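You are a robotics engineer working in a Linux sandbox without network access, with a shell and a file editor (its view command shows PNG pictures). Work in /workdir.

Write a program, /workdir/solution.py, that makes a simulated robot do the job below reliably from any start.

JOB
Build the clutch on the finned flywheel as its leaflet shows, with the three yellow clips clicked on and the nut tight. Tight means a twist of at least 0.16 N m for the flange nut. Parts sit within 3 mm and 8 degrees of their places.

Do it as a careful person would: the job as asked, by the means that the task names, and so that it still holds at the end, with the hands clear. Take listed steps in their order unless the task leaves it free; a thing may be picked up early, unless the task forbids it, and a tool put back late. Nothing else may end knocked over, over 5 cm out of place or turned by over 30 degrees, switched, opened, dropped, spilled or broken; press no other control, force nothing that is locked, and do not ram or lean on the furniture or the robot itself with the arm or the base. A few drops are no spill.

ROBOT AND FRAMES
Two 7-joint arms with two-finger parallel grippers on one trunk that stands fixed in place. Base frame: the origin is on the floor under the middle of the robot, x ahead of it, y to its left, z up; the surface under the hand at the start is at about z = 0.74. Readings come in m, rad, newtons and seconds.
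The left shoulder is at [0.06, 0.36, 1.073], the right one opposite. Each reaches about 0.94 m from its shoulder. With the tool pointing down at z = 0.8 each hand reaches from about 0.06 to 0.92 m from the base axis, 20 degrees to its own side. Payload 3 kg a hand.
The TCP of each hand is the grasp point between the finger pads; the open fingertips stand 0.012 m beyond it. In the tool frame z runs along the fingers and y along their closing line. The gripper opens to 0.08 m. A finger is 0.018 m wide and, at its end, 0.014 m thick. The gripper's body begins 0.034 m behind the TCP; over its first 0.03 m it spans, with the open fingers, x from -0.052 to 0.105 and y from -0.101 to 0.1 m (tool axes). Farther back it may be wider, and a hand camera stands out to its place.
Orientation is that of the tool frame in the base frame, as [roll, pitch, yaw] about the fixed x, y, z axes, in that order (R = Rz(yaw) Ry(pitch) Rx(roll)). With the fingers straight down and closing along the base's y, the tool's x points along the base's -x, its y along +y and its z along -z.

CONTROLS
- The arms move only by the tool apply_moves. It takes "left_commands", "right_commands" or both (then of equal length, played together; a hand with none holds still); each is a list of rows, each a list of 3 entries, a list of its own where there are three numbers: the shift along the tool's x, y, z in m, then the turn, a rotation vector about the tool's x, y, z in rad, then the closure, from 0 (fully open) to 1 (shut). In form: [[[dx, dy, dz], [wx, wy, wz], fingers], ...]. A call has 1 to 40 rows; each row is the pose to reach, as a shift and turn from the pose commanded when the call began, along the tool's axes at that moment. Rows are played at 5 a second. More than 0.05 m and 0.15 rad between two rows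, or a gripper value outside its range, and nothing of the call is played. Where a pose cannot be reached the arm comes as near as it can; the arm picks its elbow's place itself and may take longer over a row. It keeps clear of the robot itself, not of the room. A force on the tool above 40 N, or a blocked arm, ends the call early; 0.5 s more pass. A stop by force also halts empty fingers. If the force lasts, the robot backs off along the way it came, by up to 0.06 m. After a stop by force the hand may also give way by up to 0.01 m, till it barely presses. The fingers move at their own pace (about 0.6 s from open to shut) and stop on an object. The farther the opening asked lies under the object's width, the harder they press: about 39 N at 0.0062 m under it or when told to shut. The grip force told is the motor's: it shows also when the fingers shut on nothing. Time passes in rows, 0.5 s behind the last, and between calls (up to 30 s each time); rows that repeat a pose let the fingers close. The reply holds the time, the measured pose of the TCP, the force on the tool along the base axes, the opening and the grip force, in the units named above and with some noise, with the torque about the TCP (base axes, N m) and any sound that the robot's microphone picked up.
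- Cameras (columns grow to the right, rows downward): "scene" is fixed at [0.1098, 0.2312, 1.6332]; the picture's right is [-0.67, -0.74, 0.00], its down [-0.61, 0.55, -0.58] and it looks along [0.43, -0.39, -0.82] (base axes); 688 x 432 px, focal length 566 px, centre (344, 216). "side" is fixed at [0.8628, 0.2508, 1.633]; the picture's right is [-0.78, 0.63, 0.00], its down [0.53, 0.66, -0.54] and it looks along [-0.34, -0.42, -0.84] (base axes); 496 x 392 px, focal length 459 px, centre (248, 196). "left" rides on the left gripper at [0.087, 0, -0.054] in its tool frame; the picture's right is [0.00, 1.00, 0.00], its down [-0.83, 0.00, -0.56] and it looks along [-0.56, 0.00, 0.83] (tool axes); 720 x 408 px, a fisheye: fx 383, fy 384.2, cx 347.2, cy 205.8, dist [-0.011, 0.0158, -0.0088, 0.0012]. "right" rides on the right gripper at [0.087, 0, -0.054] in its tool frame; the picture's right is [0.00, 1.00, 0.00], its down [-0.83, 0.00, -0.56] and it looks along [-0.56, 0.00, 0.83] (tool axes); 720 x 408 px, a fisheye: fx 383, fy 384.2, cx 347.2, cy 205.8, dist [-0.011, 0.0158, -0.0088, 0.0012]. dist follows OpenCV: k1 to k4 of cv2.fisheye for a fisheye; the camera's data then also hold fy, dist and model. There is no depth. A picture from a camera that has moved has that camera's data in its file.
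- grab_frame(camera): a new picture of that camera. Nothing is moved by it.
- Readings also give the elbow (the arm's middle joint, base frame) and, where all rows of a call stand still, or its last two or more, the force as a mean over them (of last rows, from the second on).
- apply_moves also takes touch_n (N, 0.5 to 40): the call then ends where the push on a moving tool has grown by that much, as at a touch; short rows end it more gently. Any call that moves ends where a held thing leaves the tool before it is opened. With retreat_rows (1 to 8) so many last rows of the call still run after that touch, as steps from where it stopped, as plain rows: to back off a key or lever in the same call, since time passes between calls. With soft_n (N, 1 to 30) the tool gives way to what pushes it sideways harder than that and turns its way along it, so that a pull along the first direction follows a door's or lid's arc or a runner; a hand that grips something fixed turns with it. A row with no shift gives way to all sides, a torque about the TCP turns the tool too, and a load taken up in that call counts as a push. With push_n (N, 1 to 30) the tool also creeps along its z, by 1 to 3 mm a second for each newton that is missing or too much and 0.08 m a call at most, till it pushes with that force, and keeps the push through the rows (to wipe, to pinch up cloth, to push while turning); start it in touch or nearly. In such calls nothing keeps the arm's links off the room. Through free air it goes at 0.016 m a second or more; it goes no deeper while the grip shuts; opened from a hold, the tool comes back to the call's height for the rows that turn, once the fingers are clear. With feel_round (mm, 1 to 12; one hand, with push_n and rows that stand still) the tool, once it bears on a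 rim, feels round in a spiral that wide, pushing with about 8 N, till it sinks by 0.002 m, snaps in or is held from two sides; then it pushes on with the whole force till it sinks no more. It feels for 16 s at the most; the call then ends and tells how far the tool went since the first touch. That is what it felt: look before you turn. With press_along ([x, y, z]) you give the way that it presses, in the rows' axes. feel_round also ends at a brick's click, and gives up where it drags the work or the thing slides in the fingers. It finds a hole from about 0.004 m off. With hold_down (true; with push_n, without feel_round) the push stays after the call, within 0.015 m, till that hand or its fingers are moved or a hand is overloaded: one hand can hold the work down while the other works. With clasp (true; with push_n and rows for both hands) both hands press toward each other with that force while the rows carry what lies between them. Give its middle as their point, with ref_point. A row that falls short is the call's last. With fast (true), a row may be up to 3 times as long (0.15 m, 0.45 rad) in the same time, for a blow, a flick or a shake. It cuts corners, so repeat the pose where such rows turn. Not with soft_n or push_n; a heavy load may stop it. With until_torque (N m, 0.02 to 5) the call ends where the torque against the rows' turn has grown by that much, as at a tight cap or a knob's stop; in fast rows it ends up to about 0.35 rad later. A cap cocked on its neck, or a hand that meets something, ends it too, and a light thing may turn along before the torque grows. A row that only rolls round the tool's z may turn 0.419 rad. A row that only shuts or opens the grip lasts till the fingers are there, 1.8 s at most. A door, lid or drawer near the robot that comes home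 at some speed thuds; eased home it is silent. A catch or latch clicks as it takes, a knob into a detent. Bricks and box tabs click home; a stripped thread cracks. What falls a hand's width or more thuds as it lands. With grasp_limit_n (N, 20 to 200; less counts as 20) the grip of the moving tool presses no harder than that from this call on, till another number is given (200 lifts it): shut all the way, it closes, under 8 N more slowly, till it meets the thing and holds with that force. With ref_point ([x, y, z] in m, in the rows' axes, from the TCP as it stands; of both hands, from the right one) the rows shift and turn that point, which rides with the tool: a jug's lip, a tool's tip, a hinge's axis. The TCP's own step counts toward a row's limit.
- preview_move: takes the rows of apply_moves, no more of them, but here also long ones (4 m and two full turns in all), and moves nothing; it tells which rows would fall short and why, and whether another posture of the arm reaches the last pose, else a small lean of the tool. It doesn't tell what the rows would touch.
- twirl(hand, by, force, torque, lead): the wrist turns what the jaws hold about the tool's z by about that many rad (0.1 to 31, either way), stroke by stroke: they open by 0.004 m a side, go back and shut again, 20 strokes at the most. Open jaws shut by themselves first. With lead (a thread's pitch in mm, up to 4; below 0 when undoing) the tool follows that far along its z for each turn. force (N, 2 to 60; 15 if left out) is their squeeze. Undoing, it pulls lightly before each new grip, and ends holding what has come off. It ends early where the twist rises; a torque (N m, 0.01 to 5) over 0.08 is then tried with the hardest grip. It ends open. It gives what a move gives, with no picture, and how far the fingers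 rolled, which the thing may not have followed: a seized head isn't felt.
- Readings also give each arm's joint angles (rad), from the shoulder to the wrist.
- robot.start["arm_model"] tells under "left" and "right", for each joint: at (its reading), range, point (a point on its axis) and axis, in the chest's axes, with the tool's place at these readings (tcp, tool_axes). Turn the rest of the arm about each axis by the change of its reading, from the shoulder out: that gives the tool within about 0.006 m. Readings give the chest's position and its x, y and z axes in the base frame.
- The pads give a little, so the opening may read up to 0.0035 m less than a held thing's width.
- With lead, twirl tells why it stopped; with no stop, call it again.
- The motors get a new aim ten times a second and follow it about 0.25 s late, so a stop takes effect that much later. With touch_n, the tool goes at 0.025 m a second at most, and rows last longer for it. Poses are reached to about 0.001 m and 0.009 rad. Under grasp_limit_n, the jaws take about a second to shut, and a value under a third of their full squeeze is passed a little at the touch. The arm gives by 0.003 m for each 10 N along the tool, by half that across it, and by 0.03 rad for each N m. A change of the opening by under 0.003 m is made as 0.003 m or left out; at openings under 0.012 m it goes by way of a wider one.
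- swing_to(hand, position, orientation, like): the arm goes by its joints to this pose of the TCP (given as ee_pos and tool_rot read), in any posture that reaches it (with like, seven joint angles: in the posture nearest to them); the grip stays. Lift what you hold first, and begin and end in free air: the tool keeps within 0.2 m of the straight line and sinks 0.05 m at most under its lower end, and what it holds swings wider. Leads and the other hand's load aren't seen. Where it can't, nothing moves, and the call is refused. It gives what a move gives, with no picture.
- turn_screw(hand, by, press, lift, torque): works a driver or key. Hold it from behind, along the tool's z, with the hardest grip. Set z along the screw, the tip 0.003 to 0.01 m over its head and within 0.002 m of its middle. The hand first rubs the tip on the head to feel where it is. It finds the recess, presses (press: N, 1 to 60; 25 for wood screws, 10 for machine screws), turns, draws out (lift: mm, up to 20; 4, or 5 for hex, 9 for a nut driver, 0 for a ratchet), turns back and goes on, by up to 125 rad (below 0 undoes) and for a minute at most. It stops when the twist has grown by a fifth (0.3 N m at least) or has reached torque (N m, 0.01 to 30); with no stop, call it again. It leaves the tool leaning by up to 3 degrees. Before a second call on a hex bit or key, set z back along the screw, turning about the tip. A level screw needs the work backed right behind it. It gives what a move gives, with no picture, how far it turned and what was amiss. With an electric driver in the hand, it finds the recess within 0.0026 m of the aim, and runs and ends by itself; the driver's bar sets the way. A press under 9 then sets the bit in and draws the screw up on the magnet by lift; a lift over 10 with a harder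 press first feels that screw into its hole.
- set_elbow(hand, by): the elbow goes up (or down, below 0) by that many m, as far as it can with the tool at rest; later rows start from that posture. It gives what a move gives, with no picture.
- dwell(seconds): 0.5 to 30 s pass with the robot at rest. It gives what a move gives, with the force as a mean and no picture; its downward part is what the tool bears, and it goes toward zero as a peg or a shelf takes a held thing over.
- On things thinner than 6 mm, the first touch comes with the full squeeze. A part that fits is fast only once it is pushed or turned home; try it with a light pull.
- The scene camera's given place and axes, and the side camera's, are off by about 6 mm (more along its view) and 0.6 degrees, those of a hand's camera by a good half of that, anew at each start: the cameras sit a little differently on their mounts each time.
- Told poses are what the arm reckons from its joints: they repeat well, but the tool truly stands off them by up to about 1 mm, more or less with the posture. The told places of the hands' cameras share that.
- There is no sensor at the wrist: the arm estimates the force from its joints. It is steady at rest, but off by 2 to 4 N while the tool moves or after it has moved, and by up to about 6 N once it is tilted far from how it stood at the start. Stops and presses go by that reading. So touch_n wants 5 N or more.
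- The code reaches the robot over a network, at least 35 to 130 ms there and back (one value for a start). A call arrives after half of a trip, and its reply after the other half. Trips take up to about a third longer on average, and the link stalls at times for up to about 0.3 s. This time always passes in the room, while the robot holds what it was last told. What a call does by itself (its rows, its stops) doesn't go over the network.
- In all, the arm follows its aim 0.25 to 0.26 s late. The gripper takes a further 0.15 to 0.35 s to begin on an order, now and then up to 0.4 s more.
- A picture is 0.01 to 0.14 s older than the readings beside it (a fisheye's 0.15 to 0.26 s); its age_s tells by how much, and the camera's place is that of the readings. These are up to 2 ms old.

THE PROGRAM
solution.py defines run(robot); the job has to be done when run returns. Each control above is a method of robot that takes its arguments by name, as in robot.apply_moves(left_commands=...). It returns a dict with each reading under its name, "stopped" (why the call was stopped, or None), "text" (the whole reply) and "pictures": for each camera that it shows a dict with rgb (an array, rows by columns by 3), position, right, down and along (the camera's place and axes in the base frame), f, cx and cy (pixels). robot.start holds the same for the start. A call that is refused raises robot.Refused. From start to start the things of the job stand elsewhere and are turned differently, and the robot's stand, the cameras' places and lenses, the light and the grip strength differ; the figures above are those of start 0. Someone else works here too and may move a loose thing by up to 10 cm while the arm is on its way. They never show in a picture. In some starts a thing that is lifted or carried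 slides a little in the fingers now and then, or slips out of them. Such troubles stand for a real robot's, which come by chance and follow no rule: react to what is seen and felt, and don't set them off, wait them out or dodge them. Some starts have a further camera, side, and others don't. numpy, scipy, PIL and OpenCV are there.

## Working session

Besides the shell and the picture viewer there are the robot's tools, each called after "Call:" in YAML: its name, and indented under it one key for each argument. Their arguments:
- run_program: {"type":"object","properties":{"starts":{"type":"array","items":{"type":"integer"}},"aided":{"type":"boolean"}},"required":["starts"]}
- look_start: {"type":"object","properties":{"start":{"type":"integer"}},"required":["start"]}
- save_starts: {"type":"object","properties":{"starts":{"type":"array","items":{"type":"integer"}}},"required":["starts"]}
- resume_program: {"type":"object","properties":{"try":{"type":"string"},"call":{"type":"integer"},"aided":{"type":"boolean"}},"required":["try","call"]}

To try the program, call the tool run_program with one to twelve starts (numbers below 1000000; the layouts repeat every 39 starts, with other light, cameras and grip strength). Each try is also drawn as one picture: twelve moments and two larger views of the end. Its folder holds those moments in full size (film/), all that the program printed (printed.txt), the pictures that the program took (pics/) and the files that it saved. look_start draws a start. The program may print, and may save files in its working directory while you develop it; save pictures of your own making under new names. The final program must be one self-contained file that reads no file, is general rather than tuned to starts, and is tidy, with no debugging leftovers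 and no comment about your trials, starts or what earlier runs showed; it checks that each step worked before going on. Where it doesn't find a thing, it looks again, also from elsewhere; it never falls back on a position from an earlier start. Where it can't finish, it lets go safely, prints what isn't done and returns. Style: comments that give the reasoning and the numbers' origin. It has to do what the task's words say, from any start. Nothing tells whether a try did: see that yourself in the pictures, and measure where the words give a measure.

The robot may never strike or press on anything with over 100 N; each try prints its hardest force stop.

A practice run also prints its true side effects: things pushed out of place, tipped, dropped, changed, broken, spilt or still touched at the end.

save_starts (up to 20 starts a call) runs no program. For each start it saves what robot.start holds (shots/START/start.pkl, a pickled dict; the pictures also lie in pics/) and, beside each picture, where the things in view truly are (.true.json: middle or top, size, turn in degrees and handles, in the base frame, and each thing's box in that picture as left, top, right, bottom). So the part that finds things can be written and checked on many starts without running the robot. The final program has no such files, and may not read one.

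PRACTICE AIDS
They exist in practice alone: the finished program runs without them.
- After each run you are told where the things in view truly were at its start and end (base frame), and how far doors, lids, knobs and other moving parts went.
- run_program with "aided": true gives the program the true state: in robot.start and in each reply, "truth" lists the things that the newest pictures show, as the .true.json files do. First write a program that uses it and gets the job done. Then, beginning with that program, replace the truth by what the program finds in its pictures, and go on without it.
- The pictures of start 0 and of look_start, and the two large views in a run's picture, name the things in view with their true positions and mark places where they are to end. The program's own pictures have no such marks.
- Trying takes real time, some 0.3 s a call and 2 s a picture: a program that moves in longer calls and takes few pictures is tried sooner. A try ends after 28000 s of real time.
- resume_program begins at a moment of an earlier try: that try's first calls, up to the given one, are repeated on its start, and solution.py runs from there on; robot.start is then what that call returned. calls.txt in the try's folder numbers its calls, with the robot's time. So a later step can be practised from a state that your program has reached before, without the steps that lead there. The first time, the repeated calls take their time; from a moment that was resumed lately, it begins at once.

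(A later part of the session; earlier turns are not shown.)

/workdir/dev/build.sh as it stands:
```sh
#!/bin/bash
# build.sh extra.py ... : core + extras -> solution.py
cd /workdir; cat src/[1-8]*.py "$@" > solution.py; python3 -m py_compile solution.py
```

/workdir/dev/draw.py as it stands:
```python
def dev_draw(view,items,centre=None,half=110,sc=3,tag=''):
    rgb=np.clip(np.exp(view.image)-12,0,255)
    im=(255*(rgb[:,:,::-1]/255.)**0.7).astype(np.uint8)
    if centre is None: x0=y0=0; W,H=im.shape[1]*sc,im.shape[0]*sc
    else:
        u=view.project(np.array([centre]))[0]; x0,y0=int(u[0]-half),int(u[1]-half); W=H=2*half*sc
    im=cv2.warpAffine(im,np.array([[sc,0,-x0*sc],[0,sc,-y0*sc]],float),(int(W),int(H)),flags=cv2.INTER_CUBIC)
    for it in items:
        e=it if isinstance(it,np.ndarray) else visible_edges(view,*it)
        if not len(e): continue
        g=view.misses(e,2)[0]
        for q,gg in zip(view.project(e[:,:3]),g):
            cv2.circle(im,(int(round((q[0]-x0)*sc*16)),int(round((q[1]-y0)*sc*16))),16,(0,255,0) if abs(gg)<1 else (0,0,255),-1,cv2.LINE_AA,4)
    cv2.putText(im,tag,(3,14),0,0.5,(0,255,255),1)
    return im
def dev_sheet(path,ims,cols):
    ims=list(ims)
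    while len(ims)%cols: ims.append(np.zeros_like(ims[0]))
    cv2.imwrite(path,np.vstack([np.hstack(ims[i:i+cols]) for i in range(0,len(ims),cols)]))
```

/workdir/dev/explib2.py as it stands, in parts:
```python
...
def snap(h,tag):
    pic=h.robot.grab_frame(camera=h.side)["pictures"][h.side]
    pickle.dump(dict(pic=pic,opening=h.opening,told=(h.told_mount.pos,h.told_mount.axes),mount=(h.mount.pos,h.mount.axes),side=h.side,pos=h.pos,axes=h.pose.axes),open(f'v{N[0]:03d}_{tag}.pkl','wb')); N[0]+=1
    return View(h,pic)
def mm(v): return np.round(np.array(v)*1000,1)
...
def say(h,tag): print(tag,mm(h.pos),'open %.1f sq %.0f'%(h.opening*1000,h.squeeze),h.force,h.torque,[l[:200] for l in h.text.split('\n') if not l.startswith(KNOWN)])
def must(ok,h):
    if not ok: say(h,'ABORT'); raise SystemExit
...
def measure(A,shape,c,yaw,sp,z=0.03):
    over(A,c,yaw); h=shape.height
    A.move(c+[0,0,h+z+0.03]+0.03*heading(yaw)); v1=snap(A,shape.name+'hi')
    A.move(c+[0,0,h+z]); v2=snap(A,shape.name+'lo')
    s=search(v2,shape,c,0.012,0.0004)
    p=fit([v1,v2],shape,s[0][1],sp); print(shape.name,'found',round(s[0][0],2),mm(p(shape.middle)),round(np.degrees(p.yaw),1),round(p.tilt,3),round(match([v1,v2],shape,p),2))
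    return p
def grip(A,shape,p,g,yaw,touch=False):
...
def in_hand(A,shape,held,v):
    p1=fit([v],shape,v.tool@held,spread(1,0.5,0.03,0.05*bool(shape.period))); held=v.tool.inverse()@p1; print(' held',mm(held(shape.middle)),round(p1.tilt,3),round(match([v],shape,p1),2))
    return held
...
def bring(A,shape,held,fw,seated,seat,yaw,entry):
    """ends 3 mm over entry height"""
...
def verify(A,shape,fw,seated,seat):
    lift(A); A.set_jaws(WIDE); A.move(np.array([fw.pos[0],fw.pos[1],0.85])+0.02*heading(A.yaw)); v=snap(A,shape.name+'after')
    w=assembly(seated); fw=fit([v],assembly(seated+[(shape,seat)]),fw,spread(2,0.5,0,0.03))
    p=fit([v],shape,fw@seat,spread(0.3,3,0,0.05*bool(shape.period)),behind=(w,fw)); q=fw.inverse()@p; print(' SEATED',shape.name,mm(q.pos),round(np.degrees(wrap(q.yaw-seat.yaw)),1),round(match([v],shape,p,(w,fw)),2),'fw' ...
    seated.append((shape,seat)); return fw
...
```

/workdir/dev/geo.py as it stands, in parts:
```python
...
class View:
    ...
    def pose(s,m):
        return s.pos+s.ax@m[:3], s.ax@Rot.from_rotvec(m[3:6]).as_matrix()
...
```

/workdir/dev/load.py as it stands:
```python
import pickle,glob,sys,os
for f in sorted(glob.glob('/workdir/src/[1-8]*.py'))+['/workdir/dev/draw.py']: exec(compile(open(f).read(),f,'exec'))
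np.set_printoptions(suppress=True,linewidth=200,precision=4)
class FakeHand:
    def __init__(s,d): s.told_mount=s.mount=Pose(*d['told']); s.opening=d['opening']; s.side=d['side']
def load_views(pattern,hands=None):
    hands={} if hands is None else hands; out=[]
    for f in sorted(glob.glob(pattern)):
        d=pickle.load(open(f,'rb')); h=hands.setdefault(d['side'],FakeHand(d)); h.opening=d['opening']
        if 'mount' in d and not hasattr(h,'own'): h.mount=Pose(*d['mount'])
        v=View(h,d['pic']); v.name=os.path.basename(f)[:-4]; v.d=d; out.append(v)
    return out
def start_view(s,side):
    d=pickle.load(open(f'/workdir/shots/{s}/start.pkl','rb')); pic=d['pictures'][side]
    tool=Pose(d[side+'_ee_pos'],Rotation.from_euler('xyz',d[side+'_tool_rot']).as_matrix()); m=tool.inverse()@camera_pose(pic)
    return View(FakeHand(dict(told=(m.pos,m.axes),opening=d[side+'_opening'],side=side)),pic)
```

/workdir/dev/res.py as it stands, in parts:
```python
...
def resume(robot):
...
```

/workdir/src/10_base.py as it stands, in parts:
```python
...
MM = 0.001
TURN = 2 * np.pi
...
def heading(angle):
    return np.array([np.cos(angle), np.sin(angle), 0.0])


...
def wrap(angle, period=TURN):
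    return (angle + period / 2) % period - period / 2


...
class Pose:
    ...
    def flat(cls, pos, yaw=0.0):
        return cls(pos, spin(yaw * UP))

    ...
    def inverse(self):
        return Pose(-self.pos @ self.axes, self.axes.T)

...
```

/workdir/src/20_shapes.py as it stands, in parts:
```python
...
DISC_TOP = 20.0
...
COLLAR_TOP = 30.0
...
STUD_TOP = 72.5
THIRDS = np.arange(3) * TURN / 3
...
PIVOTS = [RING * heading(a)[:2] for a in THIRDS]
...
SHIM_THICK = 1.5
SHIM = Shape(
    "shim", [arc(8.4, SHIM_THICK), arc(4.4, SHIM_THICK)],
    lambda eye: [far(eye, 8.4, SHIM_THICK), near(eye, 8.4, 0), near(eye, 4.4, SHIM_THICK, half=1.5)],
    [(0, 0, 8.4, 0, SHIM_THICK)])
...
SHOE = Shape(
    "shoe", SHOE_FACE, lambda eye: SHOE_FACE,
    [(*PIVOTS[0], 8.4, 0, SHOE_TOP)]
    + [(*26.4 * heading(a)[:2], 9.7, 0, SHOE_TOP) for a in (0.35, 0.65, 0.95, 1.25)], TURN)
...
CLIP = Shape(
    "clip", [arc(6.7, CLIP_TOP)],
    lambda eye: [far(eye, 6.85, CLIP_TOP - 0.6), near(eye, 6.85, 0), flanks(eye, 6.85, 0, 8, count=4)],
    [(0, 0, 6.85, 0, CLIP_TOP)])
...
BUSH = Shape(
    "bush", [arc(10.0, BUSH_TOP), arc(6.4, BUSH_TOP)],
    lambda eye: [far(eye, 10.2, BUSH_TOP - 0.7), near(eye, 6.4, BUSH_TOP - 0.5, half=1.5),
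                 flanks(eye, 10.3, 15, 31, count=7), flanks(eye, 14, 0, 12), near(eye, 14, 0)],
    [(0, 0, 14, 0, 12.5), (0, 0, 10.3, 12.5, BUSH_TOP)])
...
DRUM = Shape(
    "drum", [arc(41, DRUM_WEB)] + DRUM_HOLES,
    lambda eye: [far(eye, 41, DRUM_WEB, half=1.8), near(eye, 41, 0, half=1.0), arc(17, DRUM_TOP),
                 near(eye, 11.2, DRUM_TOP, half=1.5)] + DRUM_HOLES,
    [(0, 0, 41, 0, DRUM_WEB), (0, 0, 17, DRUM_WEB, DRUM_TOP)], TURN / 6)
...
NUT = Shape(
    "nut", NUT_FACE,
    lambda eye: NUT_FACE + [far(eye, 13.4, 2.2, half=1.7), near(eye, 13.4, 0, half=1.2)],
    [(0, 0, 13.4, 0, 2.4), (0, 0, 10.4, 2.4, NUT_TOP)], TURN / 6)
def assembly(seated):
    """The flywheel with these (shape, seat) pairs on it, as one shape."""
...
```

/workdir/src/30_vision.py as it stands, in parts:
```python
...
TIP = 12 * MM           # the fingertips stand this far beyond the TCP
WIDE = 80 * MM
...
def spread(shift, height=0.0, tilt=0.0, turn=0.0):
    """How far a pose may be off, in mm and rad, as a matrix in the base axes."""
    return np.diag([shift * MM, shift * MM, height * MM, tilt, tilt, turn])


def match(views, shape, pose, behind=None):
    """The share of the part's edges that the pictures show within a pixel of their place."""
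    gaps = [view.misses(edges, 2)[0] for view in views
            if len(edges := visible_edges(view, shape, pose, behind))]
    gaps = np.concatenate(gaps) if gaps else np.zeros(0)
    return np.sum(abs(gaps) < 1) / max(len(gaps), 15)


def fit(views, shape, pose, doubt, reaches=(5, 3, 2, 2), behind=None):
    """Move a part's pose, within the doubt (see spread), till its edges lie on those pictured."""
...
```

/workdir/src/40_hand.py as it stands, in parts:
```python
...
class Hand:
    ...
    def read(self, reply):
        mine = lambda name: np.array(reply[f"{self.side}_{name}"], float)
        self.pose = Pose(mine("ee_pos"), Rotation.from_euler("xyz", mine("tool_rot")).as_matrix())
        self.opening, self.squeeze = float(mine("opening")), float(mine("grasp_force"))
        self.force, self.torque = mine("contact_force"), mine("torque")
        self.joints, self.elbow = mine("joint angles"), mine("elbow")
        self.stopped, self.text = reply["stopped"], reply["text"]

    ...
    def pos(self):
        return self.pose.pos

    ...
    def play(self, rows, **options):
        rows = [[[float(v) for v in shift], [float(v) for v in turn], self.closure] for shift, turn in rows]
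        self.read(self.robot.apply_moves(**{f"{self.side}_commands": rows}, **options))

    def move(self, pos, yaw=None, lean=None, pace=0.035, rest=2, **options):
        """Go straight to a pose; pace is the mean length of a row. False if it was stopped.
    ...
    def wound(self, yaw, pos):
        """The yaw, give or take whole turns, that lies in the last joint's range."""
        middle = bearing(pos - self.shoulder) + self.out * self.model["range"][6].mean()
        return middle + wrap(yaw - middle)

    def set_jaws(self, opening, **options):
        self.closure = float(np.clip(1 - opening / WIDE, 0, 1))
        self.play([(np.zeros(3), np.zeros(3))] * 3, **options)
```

View /workdir/tmp/a.png

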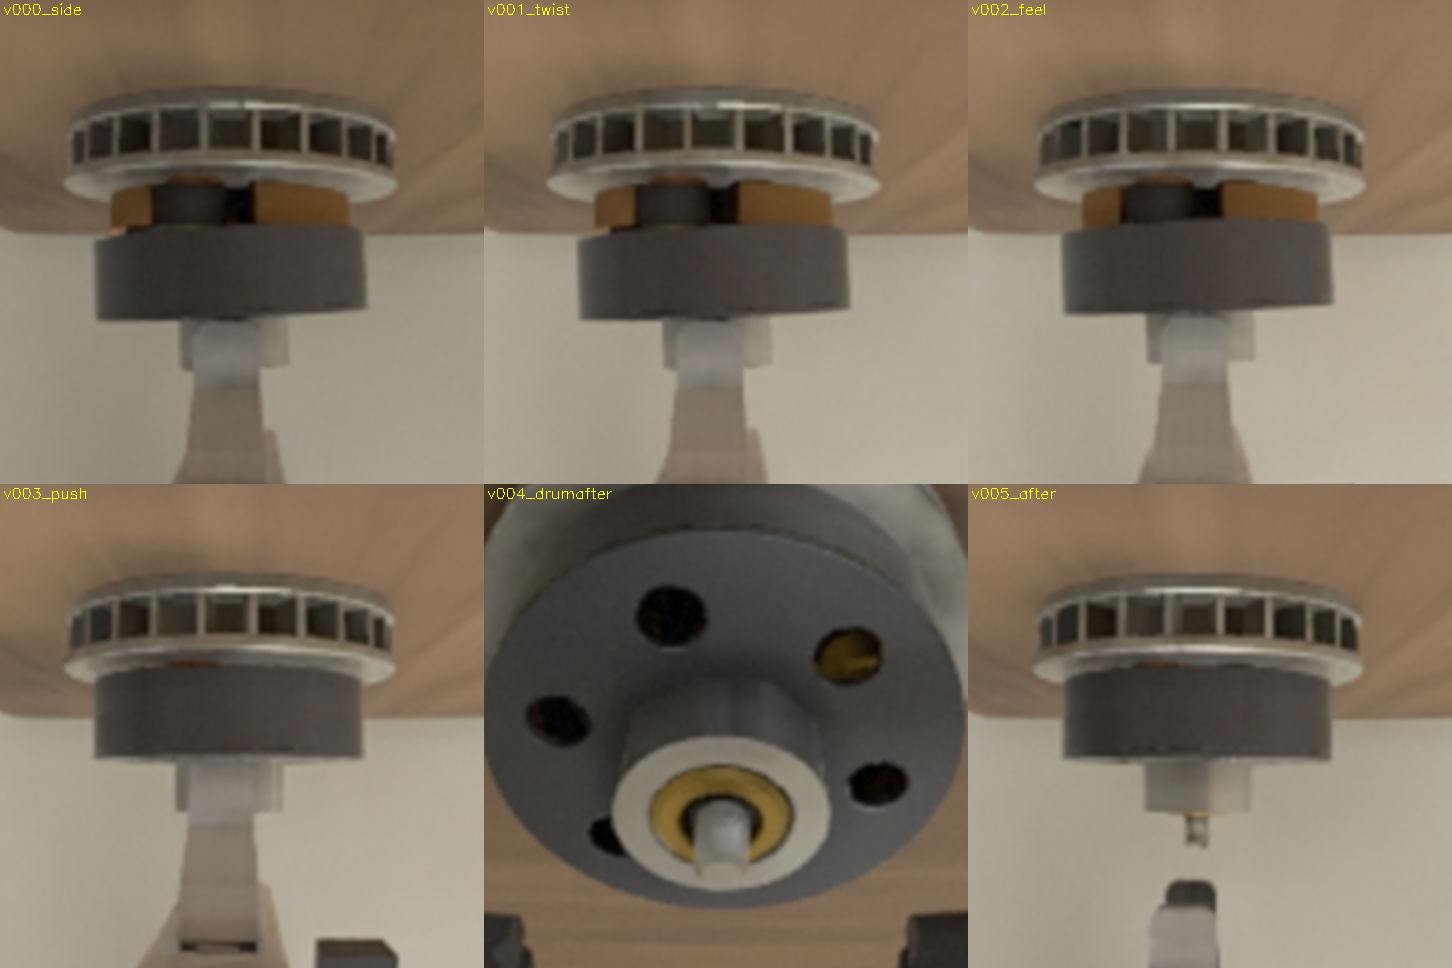

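```bash
cd /workdir; cat > tmp/a.py <<'EOF'
exec(open('/workdir/dev/load.py').read())
vs=load_views('/workdir/runs/008_start0/v0*.pkl')
def seat_at(k,z): return Pose(np.r_[PIVOTS[k],z]*MM)
shoes=[(SHOE,Pose.flat((0,0,(DISC_TOP+SHIM_THICK)*MM),THIRDS[k])) for k in range(3)]
clips=[(CLIP,seat_at(k,33.8)) for k in range(3)]
ims=[]
for n,seated,fw in (('v011',shoes+clips[:1],Pose.flat((0.4306,-0.1355,0.7405),np.radians(-10.1))),('v022',shoes+clips[:2],Pose.flat((0.4298,-0.1355,0.7405),np.radians(-9.5))),('v031',shoes+clips,Pose.flat((0.4294,-0.1367,0.7405),np.radians(-9.2))),('v039',shoes+clips+[(BUSH,Pose((0,0,0.03)))],Pose.flat((0.4294,-0.1367,0.7405),np.radians(-9.2))),('v044',shoes+clips+[(BUSH,Pose((0,0,0.03)))],Pose.flat((0.4278,-0.1352,0.7405),np.radians(-9.2)))):
    v=[v for v in vs if v.name.startswith(n)][0]
    w=assembly(seated); fw=fit([v],w,fw,spread(2,0.5,0,0.03)); print(n,fw.pos,np.degrees(fw.yaw))
    items=[]
    for sh,seat in shoes:
        p=fit([v],SHOE,fw@seat,spread(1,0.3,0,0.05),behind=(w,fw)); q=fw.inverse()@p
        ends=q(np.array([36.15*heading(a) for a in (0.3,0.9,1.45)])*MM)
        print('   ',(q.pos*1000).round(1),np.degrees(wrap(q.yaw-seat.yaw)).round(1),np.hypot(ends[:,0],ends[:,1]).round(4)*1000,match([v],SHOE,p,(w,fw)).round(2)); items.append((SHOE,p,(w,fw)))
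    ims.append(dev_draw(v,items,fw([0,0,0.03]),half=110,sc=2.5,tag=n))
dev_sheet('/workdir/tmp/a.png',ims,3)
EOF
python3 tmp/a.py
```

```text
v011 [ 0.4306 -0.1355  0.7408] -10.13044540245545
    [ 0.  -0.2 21.5] 0.0 [36.1 36.  36. ] 0.97
    [-0.1  0.3 21.5] -1.0 [36.4 36.3 36.1] 0.92
    [ 1.   0.2 21.6] -1.1 [35.8 36.4 36.8] 0.92
v022 [ 0.4298 -0.1355  0.7403] -9.483750300194204
    [-0.1 -0.1 21.6] 0.0 [36.1 36.  36. ] 0.92
    [-0.2  0.2 21.5] -1.0 [36.4 36.3 36.2] 0.92
    [ 0.7  0.2 21.4] -0.6 [35.8 36.2 36.6] 0.96
v031 [ 0.4294 -0.1367  0.7407] -9.214932897854696
    [-0.  -0.4 21.4] 0.5 [36.  35.8 35.8] 0.93
    [-0.1  0.1 21.6] -1.9 [36.3 36.3 36.2] 0.94
    [ 0.9  0.3 21.5] -0.9 [35.7 36.2 36.7] 0.96
v039 [ 0.4293 -0.1368  0.7403] -9.370713639015369
    [-0.2 -0.3 21.5] 0.1 [35.9 35.8 35.8] 0.9
    [-0.3  0.1 21.6] -1.3 [36.5 36.5 36.4] 0.83
    [ 0.7  0.1 21.5] -1.0 [35.8 36.3 36.6] 0.9
v044 [ 0.4278 -0.1352  0.7405] -9.495767031386764
    [-0.5  0.2 21.5] 0.4 [35.7 36.  36.3] 0.46
    [-0.  -0.3 21.6] -0.5 [36.  36.1 36.3] 0.85
    [ 0.4  0.1 21.4] -1.8 [35.9 36.2 36.4] 0.88
```

View /workdir/tmp/a.png

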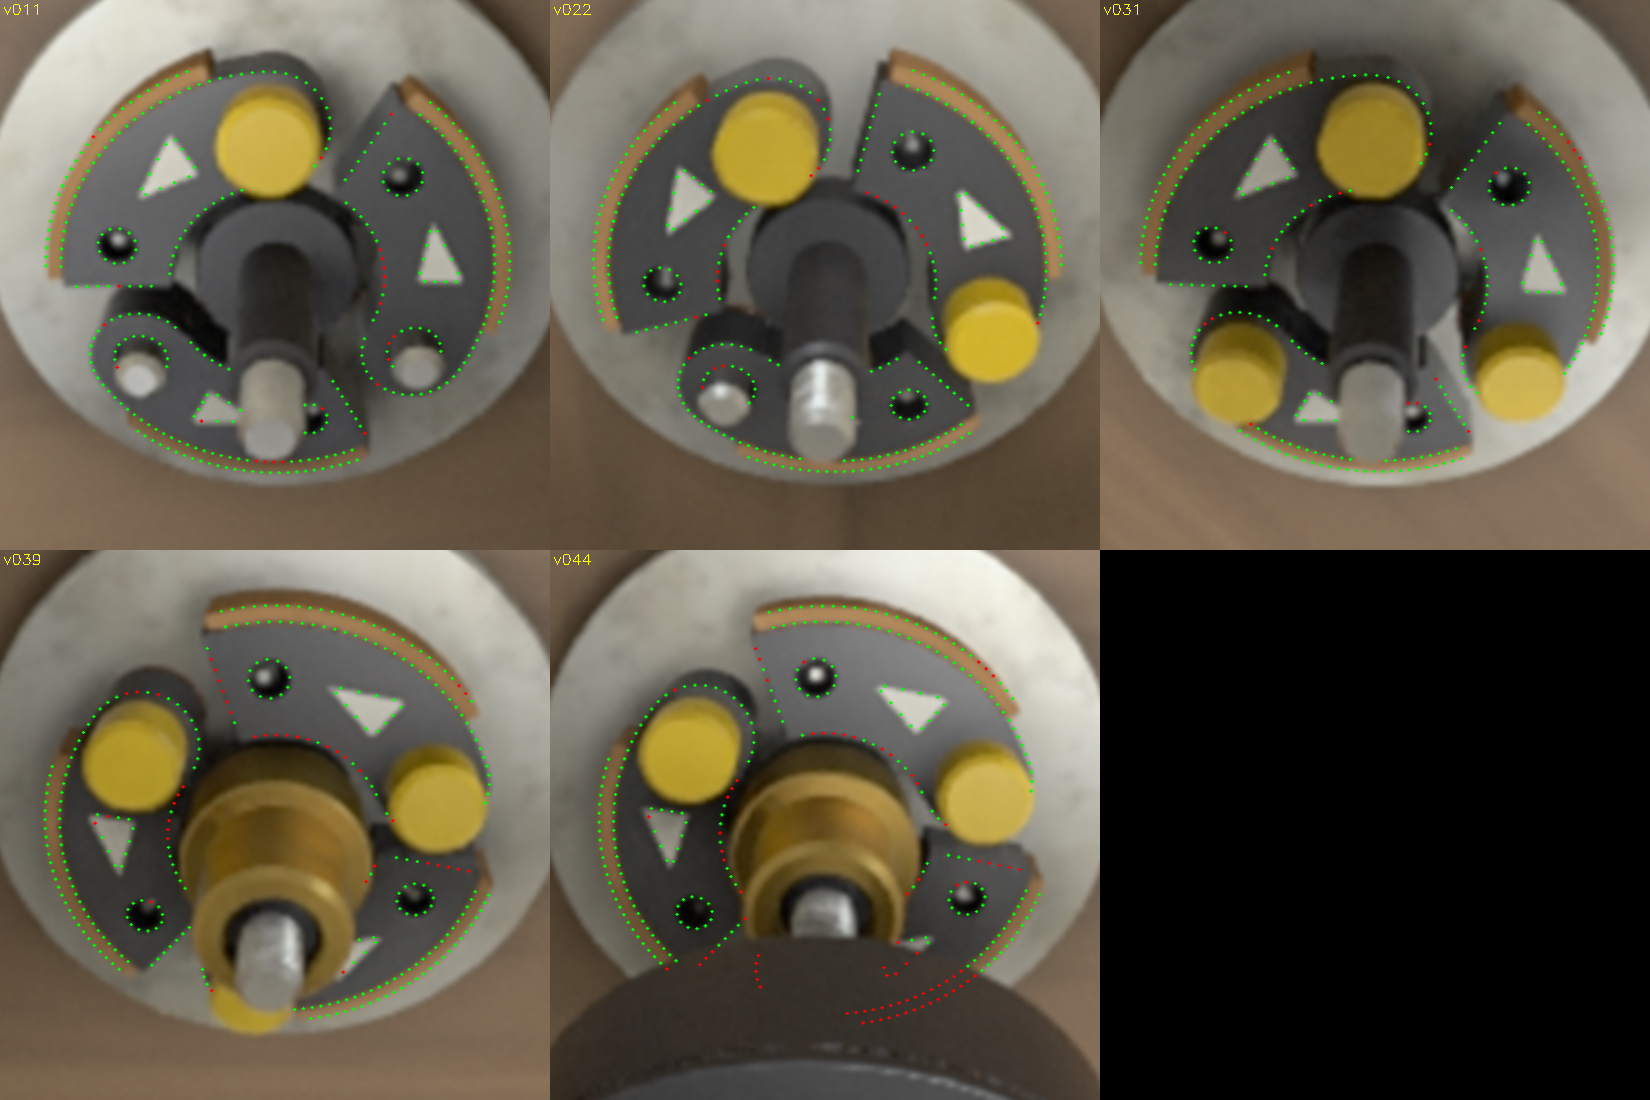

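```bash
cd /workdir; grep -n grab_frame runs/008_start0/calls.txt | awk '{print NR, $0}' | sed -n '80,100p'; grep -c grab_frame runs/007_start0/calls.txt
cat > dev/exp7.py <<'EOF'
def lift(A): must(A.move(np.array([A.pos[0],A.pos[1],0.87]),pace=0.02,rest=0),A)
def over(A,p,yaw): must(A.move(np.array([p[0],p[1],0.87]),A.wound(yaw,p),0.0,rest=0),A)
def shoes_now(A,fw,seated):
    lift(A); A.move(np.array([fw.pos[0],fw.pos[1],0.85])+0.02*heading(A.yaw)); v=snap(A,'shoes')
    w=assembly(seated); fw=fit([v],w,fw,spread(2,0.5,0,0.03)); print('fw',mm(fw.pos),np.degrees(fw.yaw))
    for sh,seat in seated[3:6]:
        p=fit([v],SHOE,fw@seat,spread(1,0.3,0,0.05),behind=(w,fw)); q=fw.inverse()@p
        ends=q(np.array([36.15*heading(a) for a in (0.3,0.9,1.45)])*MM)
        print('   ',mm(q.pos),np.degrees(wrap(q.yaw-seat.yaw)).round(1),mm(np.hypot(ends[:,0],ends[:,1])),match([v],SHOE,p,(w,fw)).round(2))
    return fw
def run(robot):
  try:
    L,A=resume(robot); Z=np.zeros(3)
    fw=Pose.flat((0.4294,-0.1367,0.7405),np.radians(-9.2))
    seated=[(SHIM,seat_at(k,DISC_TOP)) for k in range(3)]+[(SHOE,Pose.flat((0,0,(DISC_TOP+SHIM_THICK)*MM),THIRDS[k])) for k in range(3)]+[(CLIP,seat_at(k,33.8)) for k in range(3)]
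    A.set_jaws(WIDE); over(A,fw.pos,0.0); fw=shoes_now(A,fw,seated)
    for k in range(3):
        yaw=wrap(fw.yaw+np.radians(80)+np.pi/2,np.pi/3)+k*np.pi/3-0.3
        yaw=wrap(fw.yaw+np.radians(80)+np.pi/2,np.pi/3)+k*np.pi/3
        A.move(fw.pos+[0,0,0.055],yaw,rest=0); A.move(fw.pos+[0,0,TIP+0.029],pace=0.004,touch_n=6); say(A,'down')
        A.set_jaws(0.066,grasp_limit_n=20); say(A,'squeeze'); snap(A,'squeeze'); A.set_jaws(WIDE,grasp_limit_n=200)
        A.move(fw.pos+[0,0,0.055],rest=0)
    fw=shoes_now(A,fw,seated)
    c=np.array([0.549,-0.318,T]); A.set_jaws(0.04); lift(A)
    p=measure(A,BUSH,c,0,spread(3,1))
    held=grip(A,BUSH,p,p.pos+[0,0,TIP+0.018],0)
    seat=Pose((0,0,COLLAR_TOP*MM))
    fw,g=bring(A,BUSH,held,fw,seated,seat,0,STUD_TOP); print('g',mm(g))
    A.move(g-[0,0,0.002],pace=0.003,touch_n=6); say(A,'on shaft')
    A.set_jaws(0.03); say(A,'released')
    fw=verify(A,BUSH,fw,seated,seat)
    c=np.array([0.708,-0.422,T]); A.set_jaws(0.05); lift(A)
    p=measure(A,DRUM,c,0,spread(3,1,0,0.1))
    held=grip(A,DRUM,p,p.pos+[0,0,TIP+0.027],0)
    seat=Pose((0,0,22.0*MM))
    fw,g=bring(A,DRUM,held,fw,seated,seat,0,STUD_TOP); print('g',mm(g))
    A.move(g-[0,0,0.002],pace=0.003,touch_n=6); say(A,'on bush'); v=snap(A,'drumon'); in_hand(A,DRUM,held,v)
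    A.play([(Z,Z)]*8,push_n=12); say(A,'push 12')
    if A.pos[2]>0.805: A.play([(Z,Z)]*12,push_n=28); say(A,'push 28')
    A.set_jaws(0.05); say(A,'released')
    seat=Pose.flat((0,0,22.0*MM),(A.pose@held).yaw-fw.yaw)
    fw=verify(A,DRUM,fw,seated,seat)
    c=np.array([0.691,-0.046,T]); A.set_jaws(0.034); lift(A)
    p=measure(A,NUT,c,0,spread(3,1,0,0.1))
    held=grip(A,NUT,p,p.pos+[0,0,TIP+0.004],wrap(p.yaw+np.pi/2,TURN/6))
    seat=Pose((0,0,62.0*MM))
    fw,g=bring(A,NUT,held,fw,seated,seat,0,STUD_TOP); print('g',mm(g))
    A.move(g,pace=0.001,touch_n=5); say(A,'on stud'); v=snap(A,'nuton'); in_hand(A,NUT,held,v)
    for i in range(3):
        A.read(robot.twirl(hand='right',by=25,lead=1.25,torque=0.05)); say(A,'twirl'); print(A.text[:1500]); snap(A,'twirl'); print([(t['name'],t['centre'],t['yaw'],t['tilt']) for t in robot.grab_frame(camera='right')['truth'] if 'nut' in t['name'] or 'fly' in t['name']])
  except SystemExit: pass
EOF
dev/build.sh dev/explib2.py dev/res.py dev/exp7.py
```

```text
80 281:281 379.8 s grab_frame
81 283:283 382.1 s grab_frame
82 285:285 384.0 s grab_frame
83 287:287 385.9 s grab_frame
84 292:292 392.1 s grab_frame
85 297:297 399.7 s grab_frame
86 299:299 401.1 s grab_frame
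87 303:303 405.3 s grab_frame
88 305:305 407.6 s grab_frame
89 309:309 412.7 s grab_frame
90 312:312 416.6 s grab_frame
91 314:314 419.0 s grab_frame
92 316:316 422.1 s grab_frame
93 321:321 429.2 s grab_frame
94 325:325 434.9 s grab_frame
95 327:327 436.3 s grab_frame
96 332:332 441.7 s grab_frame
97 334:334 444.0 s grab_frame
98 338:338 448.4 s grab_frame
99 341:341 450.5 s grab_frame
100 343:343 454.8 s grab_frame
61
```

Call:
resume_program:
  try: "008_start0"
  call: 324
  aided: true

```text
start 0: the program ran to its end; ended at 748 s after 119 calls; force stops 0; side effects: none; picture: runs/011_start0/film.png
truly, at the start (base frame, m): finned flywheel middle [0.431, -0.136, 0.776], turned -100.0 degrees; copper shim middle [0.595, 0.086, 0.756], turned -90.0 degrees; clutch shoe middle [0.563, -0.233, 0.746], turned -167.0 degrees; copper shim middle [0.591, 0.052, 0.751], turned -98.0 degrees; clutch shoe middle [0.666, -0.113, 0.746], turned 10.0 degrees; copper shim middle [0.594, 0.01, 0.747], turned -93.0 degrees; clutch shoe middle [0.465, 0.036, 0.746], turned -29.0 degrees; bronze bush middle [0.549, -0.318, 0.756], turned -179.0 degrees; clutch drum middle [0.708, -0.422, 0.76], turned -175.0 degrees; pivot clip middle [0.72, -0.232, 0.744], turned 33.0 degrees; pivot clip middle [0.783, -0.221, 0.744], turned 154.0 degrees; pivot clip middle [0.535, -0.074, 0.744], turned 118.0 degrees; flange nut middle [0.691, -0.046, 0.747], turned 120.0 degrees; valve cap middle [0.595, 0.281, 0.751], turned -90.0 degrees; valve cap middle [0.595, 0.353, 0.751], turned -90.0 degrees; inlet strainer middle [0.68, 0.32, 0.766], turned -90.0 degrees
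truly, at the end (base frame, m): finned flywheel middle [0.429, -0.136, 0.776], turned -100.0 degrees; clutch shoe middle [0.449, -0.126, 0.768], turned -9.0 degrees; clutch shoe middle [0.411, -0.124, 0.768], turned 111.0 degrees; clutch shoe middle [0.428, -0.158, 0.768], turned -129.0 degrees; bronze bush middle [0.429, -0.136, 0.786], turned -179.0 degrees; clutch drum middle [0.43, -0.136, 0.782], turned -169.0 degrees; pivot clip middle [0.454, -0.141, 0.778], turned -163.0 degrees; pivot clip middle [0.421, -0.112, 0.778], turned 70.0 degrees; pivot clip middle [0.413, -0.155, 0.778], turned 166.0 degrees; flange nut middle [0.429, -0.136, 0.813], turned -110.0 degrees; valve cap middle [0.595, 0.425, 0.751], turned -90.0 degrees; valve cap middle [0.595, 0.353, 0.751], turned -90.0 degrees; valve cap middle [0.595, 0.281, 0.751], turned -90.0 degrees; sealing ring middle [0.68, 0.415, 0.757], turned -90.0 degrees; inlet strainer middle [0.68, 0.32, 0.766], turned -90.0 degrees
elbow: [0.1829, -0.2918, 1.3681]
chest position: [0.0001, 0.0001, 1.0729]
chest axes: [[1.0, 0.0, 0.0], [0.0, 1.0, 0.0], [0.0, 0.0, 1.0]]
fingers rolled: 5.184
strokes: 9
[('finned flywheel', [0.43, -0.136, 0.776], -100.0, 0), ('flange nut', [0.43, -0.136, 0.816], -172.0, 0)]
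twirl [ 429.8 -135.9  824.4] open 29.5 sq 0 [ 0.5 -1.3 -0.8] [0.22 0.14 0.11] ['fingers rolled: 6.109', 'strokes: 8']
t: 707.4
left_ee_pos: [0.4196, 0.4194, 1.0796]
left_tool_rot: [3.142, 0.0, 3.141]
left_contact_force: [-3.0, 0.2, 0.5]
left_mean force: [-2.72, 0.4, 0.8]
left_torque: [0.0, -0.16, 0.06]
left_opening: 0.0799
left_grasp_force: 0.1
left_joint angles: [0.012, -0.588, -0.162, 2.609, -0.099, 1.117, -0.079]
left_elbow: [-0.0469, 0.375, 1.3809]
right_ee_pos: [0.4298, -0.1359, 0.8244]
right_tool_rot: [3.133, 0.005, -0.363]
right_contact_force: [0.5, -1.3, -0.8]
right_mean force: [0.45, -0.68, -0.31]
right_torque: [0.22, 0.14, 0.11]
right_opening: 0.0295
right_grasp_force: 0.1
right_joint angles: [-0.183, 0.255, 0.651, 2.595, -0.426, 0.384, -1.927]
right_elbow: [0.21, -0.3369, 1.362]
chest position: [0.0001, 0.0001, 1.0729]
chest axes: [[1.0, 0.0, 0.0], [0.0, 1.0, 0.0], [0.0, 0.0, 1.0]]
fingers rolled: 6.109
strokes: 8
[('finned flywheel', [0.429, -0.136, 0.776], -101.0, 0), ('flange nut', [0.429, -0.136, 0.814], -171.0, 0)]
twirl [ 429.4 -135.9  823.5] open 29.5 sq 0 [ 0.3 -0.5 -0.2] [0.11 0.14 0.04] ['fingers rolled: 5.236', 'strokes: 6', 'stopped: the twist at the wrist rose to the torque asked for']
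t: 747.4
left_ee_pos: [0.4196, 0.4194, 1.0796]
left_tool_rot: [3.142, 0.0, 3.141]
left_contact_force: [-0.4, -0.7, 1.5]
left_mean force: [-0.43, -0.58, 1.4]
left_torque: [0.12, 0.14, 0.07]
left_opening: 0.0799
left_grasp_force: 0.1
left_joint angles: [0.012, -0.588, -0.162, 2.609, -0.099, 1.117, -0.079]
left_elbow: [-0.0469, 0.375, 1.3809]
right_ee_pos: [0.4294, -0.1359, 0.8235]
right_tool_rot: [3.137, -0.005, -2.428]
right_contact_force: [0.3, -0.5, -0.2]
right_mean force: [0.33, -0.49, -0.2]
right_torque: [0.11, 0.14, 0.04]
right_opening: 0.0295
right_grasp_force: 0.0
right_joint angles: [0.222, 0.204, 0.291, 2.613, -0.162, 0.344, -0.052]
right_elbow: [0.193, -0.3061, 1.3661]
chest position: [0.0001, 0.0001, 1.0729]
chest axes: [[1.0, 0.0, 0.0], [0.0, 1.0, 0.0], [0.0, 0.0, 1.0]]
fingers rolled: 5.236
strokes: 6
stopped: the twist at the wrist rose to the torque asked for
[('finned flywheel', [0.429, -0.136, 0.776], -100.0, 0), ('flange nut', [0.429, -0.136, 0.813], -110.0, 0)]
```

```bash
cd /workdir; cut -c1-420 runs/011_start0/printed.txt | head -120
```

```text
told now [ 0.08653842 -0.00025613 -0.05405929] {'position': array([ 0.4932, -0.3182,  0.8856]), 'right': array([-0.0008,  1.    , -0.0037]), 'down': array([0.8265, 0.0028, 0.5629]), 'along': array([ 0.5629, -0.0026, -0.8265]), 'f': 383.0, 'cx': 347.2, 'cy': 205.8, 'fy': 384.2, 'dist': array([-0.011 ,  0.0158, -0.0088,  0.0012]), 'model': 'fisheye', 'age_s': 0.229}
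fw [ 429.8 -136.3  740.9] -9.22434099678308
    [-0.1 -0.4 21.5] 0.3 [36.  35.8 35.7] 0.93
    [-0.2  0.2 21.7] -1.2 [36.4 36.4 36.3] 0.89
    [ 0.7  0.2 21.5] -0.8 [35.8 36.2 36.6] 0.93
down [ 429.6 -135.1  781.8] open 79.6 sq 0 [-0.3  0.8  0.6] [0.03 0.02 0.1 ] []
squeeze [ 429.4 -135.4  781.9] open 69.8 sq 16 [-0.6  0.4  1. ] [ 0.07 -0.04  0.14] []
down [ 430.1 -135.9  782. ] open 79.9 sq 0 [ 0.  -0.2  1. ] [0.13 0.1  0.03] []
squeeze [ 429.9 -135.8  782.2] open 69.8 sq 16 [-0.2 -0.1  0.7] [0.05 0.12 0.06] []
down [ 429.9 -135.9  782. ] open 79.9 sq 0 [ 0.8 -0.9  1.1] [0.15 0.12 0.04] []
squeeze [ 430.3 -135.7  782.3] open 69.8 sq 15 [ 0.  -0.8  3.2] [0.15 0.13 0.07] []
fw [ 429.2 -135.1  739.2] -9.512801655337169
    [-0.1 -1.1 21.6] 1.5 [35.7 35.2 35. ] 0.93
    [ 0.9  0.5 21.6] 1.6 [35.8 35.3 35.1] 1.0
    [-0.5 -0.  21.7] 1.9 [36.2 36.  35.8] 0.85
bush found 0.87 [ 549.6 -317.8  739.6] 0.0 0.0 0.76
closed [ 549.2 -317.5  769.7] open 20.9 sq 39 [-1.5 -0.5  1. ] [ 0.08 -0.06  0.18] []
 at grip [ 0.  -0.  29.9] 1.0 moved [-0.3  0.1  0.1]
lifted [ 549.6 -317.9  798.8] open 20.9 sq 39 [-0.5  0.9 -0.6] [-0.12  0.06  0.06] []
 held [-0.1 -0.1 30. ] 0.008 1.0
 held [-0.2 -0.1 30.1] 0.015 1.0
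 fw [ 430.1 -135.9  738. ] -9.5 0.52
 err [-0.1 -0.  -0.3]
g [ 429.9 -135.8  798.1]
on shaft [ 430.3 -135.6  799.6] open 20.9 sq 39 [-0.3  0.4 -0.3] [0.06 0.1  0.16] ["stopped in row 16 (right hand): the force on the tool changed by as much as was asked; the commanded pose now lies on the row's line, as far along as the tool got"]
released [ 430.3 -135.6  799.5] open 29.5 sq 0 [-0.3  0.5 -0.3] [0.07 0.09 0.16] []
 SEATED bush [-0.1 -0.1 31.4] 0.0 0.62 fw [ 430.5 -135.9  738. ] -9.2
drum found 0.77 [ 708.2 -421.7  739.4] 4.4 0.0 0.66
closed [ 708.2 -422.8  778.5] open 33.5 sq 39 [-0.7 -0.3  1.6] [ 0.07 -0.1   0.04] []
 at grip [ 0.8 -0.2 38.6] 0.72 moved [-0.4 -1.1  0.4]
lifted [ 708.4 -422.1  808.4] open 33.5 sq 39 [-0.8 -0.8 -1.8] [-0.03  0.03  0.13] []
 held [ 0.9 -0.3 38.6] 0.027 0.71
 held [ 0.8 -0.2 38.6] 0.018 0.73
 fw [ 430.4 -135.6  738.5] -9.2 0.62
 err [-0.3  0.1  1. ]
g [ 431.2 -135.4  799.1]
on bush [ 431.6 -135.6  816.3] open 33.5 sq 39 [ 0.2  1.2 -2.2] [-0.07  0.08  0.06] ["stopped in row 14 (right hand): the force on the tool changed by as much as was asked; the commanded pose now lies on the row's line, as far along as the tool got"]
 held [ 3.3 -0.2 38.2] 0.092 0.74
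push 12 [ 432.3 -135.6  812.4] open 33.5 sq 39 [-4.1 -2.6 11.6] [0.03 0.24 0.02] []
push 28 [ 432.2 -135.4  798.9] open 33.1 sq 37 [-6.6 -5.2 26.7] [-0.23  0.28  0.03] []
released [ 432.2 -135.2  799. ] open 50.0 sq 0 [0.5 0.2 0. ] [-0.05  0.06  0.07] []
 SEATED drum [ 0.   0.1 22. ] 2.5 0.76 fw [ 430.9 -135.4  739.5] -5.4
nut found 0.98 [691.1 -46.2 740. ] 0.2 0.0 0.94
closed [691.4 -46.5 756.3] open 18.4 sq 39 [ 0.5  0.6 -0.1] [-0.14  0.2   0.11] []
 at grip [ 0.3 -0.  17. ] 1.0 moved [ 0.2 -0.3 -0.7]
lifted [691.1 -46.6 786.2] open 18.4 sq 38 [ 1.3  0.5 -0.1] [-0.06  0.19  0.09] []
 held [ 0.   0.  17.2] 0.011 0.98
 held [-0.1  0.  17.3] 0.016 0.96
 fw [ 431.  -135.5  739.8] -2.8 0.69
 err [-0.1 -0.6 -0.3]
g [ 430.9 -135.5  819.1]
on stud [ 430.8 -135.6  826.1] open 18.4 sq 38 [0.  0.  0.5] [0.01 0.16 0.12] ["stopped in row 9 (right hand): the force on the tool changed by as much as was asked; the commanded pose now lies on the row's line, as far along as the tool got"]
 held [ 0.1  0.  17.2] 0.008 0.96
twirl [ 430.  -135.3  825.4] open 29.5 sq 0 [-1.  -0.7  0.5] [ 0.14 -0.11 -0.09] ['fingers rolled: 5.184', 'strokes: 9']
t: 636.6
left_ee_pos: [0.4196, 0.4194, 1.0796]
left_tool_rot: [3.142, 0.0, 3.141]
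left_contact_force: [-0.5, 0.0, 1.5]
left_mean force: [-0.62, 0.05, 1.52]
left_torque: [0.05, 0.09, -0.07]
left_opening: 0.0799
left_grasp_force: 0.1
left_joint angles: [0.014, -0.588, -0.162, 2.609, -0.099, 1.117, -0.079]
left_elbow: [-0.0469, 0.375, 1.3809]
right_ee_pos: [0.43, -0.1353, 0.8254]
right_tool_rot: [3.141, -0.007, 2.757]
right_contact_force: [-1.0, -0.7, 0.5]
right_mean force: [-1.09, -0.71, 0.43]
right_torque: [0.14, -0.11, -0.09]
right_opening: 0.0295
right_grasp_force: 0.0
right_joint angles: [0.454, 0.19, 0.082, 2.615, -0.031, 0.344, 0.949]
right_elbow: [0.1829, -0.2918, 1.3681]
chest position: [0.0001, 0.0001, 1.0729]
chest axes: [[1.0, 0.0, 0.0], [0.0, 1.0, 0.0], [0.0, 0.0, 1.0]]
fingers rolled: 5.184
strokes: 9
[('finned flywheel', [0.43, -0.136, 0.776], -100.0, 0), ('flange nut', [0.43, -0.136, 0.816], -172.0, 0)]
twirl [ 429.8 -135.9  824.4] open 29.5 sq 0 [ 0.5 -1.3 -0.8] [0.22 0.14 0.11] ['fingers rolled: 6.109', 'strokes: 8']
t: 707.4
left_ee_pos: [0.4196, 0.4194, 1.0796]
left_tool_rot: [3.142, 0.0, 3.141]
left_contact_force: [-3.0, 0.2, 0.5]
left_mean force: [-2.72, 0.4, 0.8]
left_torque: [0.0, -0.16, 0.06]
left_opening: 0.0799
left_grasp_force: 0.1
left_joint angles: [0.012, -0.588, -0.162, 2.609, -0.099, 1.117, -0.079]
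left_elbow: [-0.0469, 0.375, 1.3809]
right_ee_pos: [0.4298, -0.1359, 0.8244]
right_tool_rot: [3.133, 0.005, -0.363]
right_contact_force: [0.5, -1.3, -0.8]
right_mean force: [0.45, -0.68, -0.31]
right_torque: [0.22, 0.14, 0.11]
right_opening: 0.0295
right_grasp_force: 0.1
right_joint angles: [-0.183, 0.255, 0.651, 2.595, -0.426, 0.384, -1.927]
right_elbow: [0.21, -0.3369, 1.362]
chest position: [0.0001, 0.0001, 1.0729]
chest axes: [[1.0, 0.0, 0.0], [0.0, 1.0, 0.0], [0.0, 0.0, 1.0]]
fingers rolled: 6.109
strokes: 8
[('finned flywheel', [0.429, -0.136, 0.776], -101.0, 0), ('flange nut', [0.429, -0.136, 0.814], -171.0, 0)]
twirl [ 429.4 -135.9  823.5] open 29.5 sq 0 [ 0.3 -0.5 -0.2] [0.11 0.14 0.04] ['fingers rolled: 5.236', 'strokes: 6', 'stopped: the twist at the wrist rose to the torque asked for']
t: 747.4
left_ee_pos: [0.4196, 0.4194, 1.0796]
left_tool_rot: [3.142, 0.0, 3.141]
left_contact_force: [-0.4, -0.7, 1.5]
left_mean force: [-0.43, -0.58, 1.4]
left_torque: [0.12, 0.14, 0.07]
left_opening: 0.0799
left_grasp_force: 0.1
left_joint angles: [0.012, -0.588, -0.162, 2.609, -0.099, 1.117, -0.079]
left_elbow: [-0.0469, 0.375, 1.3809]
right_ee_pos: [0.4294, -0.1359, 0.8235]
right_tool_rot: [3.137, -0.005, -2.428]
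right_contact_force: [0.3, -0.5, -0.2]
right_mean force: [0.33, -0.49, -0.2]
right_torque: [0.11, 0.14, 0.04]
right_opening: 0.0295
```

```bash
cd /workdir; ls -la --time-style=full-iso runs/011_start0 | head -8;  tail -12 runs/011_start0/calls.txt; cat > tmp/a.py <<'EOF'
exec(open('/workdir/dev/load.py').read())
vs=load_views('/workdir/runs/011_start0/v0*.pkl'); print([v.name for v in vs])
fw=np.array([0.429,-0.136,0.795])
dev_sheet('/workdir/tmp/a.png',[dev_draw(v,[],fw,half=100,sc=2,tag=v.name) for v in vs if any(k in v.name for k in ('squeeze','drumon','drumafter','nutover','nutentry','nuton','twirl'))],4)
EOF
python3 tmp/a.py
```

```text
total 27408
drwxr-xr-x  4 agent agent    4096 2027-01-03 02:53:10.679676255 +0000 .
drwxr-xr-x 11 agent agent    4096 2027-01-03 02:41:42.991643379 +0000 ..
-rw-r--r--  1 agent agent   10294 1970-01-01 00:00:00.000000000 +0000 calls.txt
drwxr-xr-x  2 agent agent    4096 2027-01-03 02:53:10.607676251 +0000 film
-rw-r--r--  1 agent agent 1445952 1970-01-01 00:00:00.000000000 +0000 film.png
drwxr-xr-x  2 agent agent    4096 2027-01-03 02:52:54.549494352 +0000 pics
-rw-r--r--  1 agent agent    7075 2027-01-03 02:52:54.559675484 +0000 printed.txt
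432 569.2 s grab_frame
433 571.6 s apply_moves
434 571.7 s grab_frame
435 636.6 s twirl
436 636.7 s grab_frame
437 636.8 s grab_frame
438 707.4 s twirl
439 707.4 s grab_frame
440 707.5 s grab_frame
441 747.4 s twirl
442 747.5 s grab_frame
443 747.6 s grab_frame
['v000_shoes', 'v001_squeeze', 'v002_squeeze', 'v003_squeeze', 'v004_shoes', 'v005_bushhi', 'v006_bushlo', 'v007_bushgrip', 'v008_bushheld', 'v009_bushover', 'v010_bushentry', 'v011_bushafter', 'v012_drumhi', 'v013_drumlo', 'v014_drumgrip', 'v015_drumheld', 'v016_drumover', 'v017_drumentry', 'v018_drumon', 'v019_drumafter', 'v020_nuthi', 'v021_nutlo', 'v022_nutgrip', 'v023_nutheld', 'v024_nutover', 'v025_nutentry', 'v026_nuton', 'v027_twirl', 'v028_twirl', 'v029_twirl']
```

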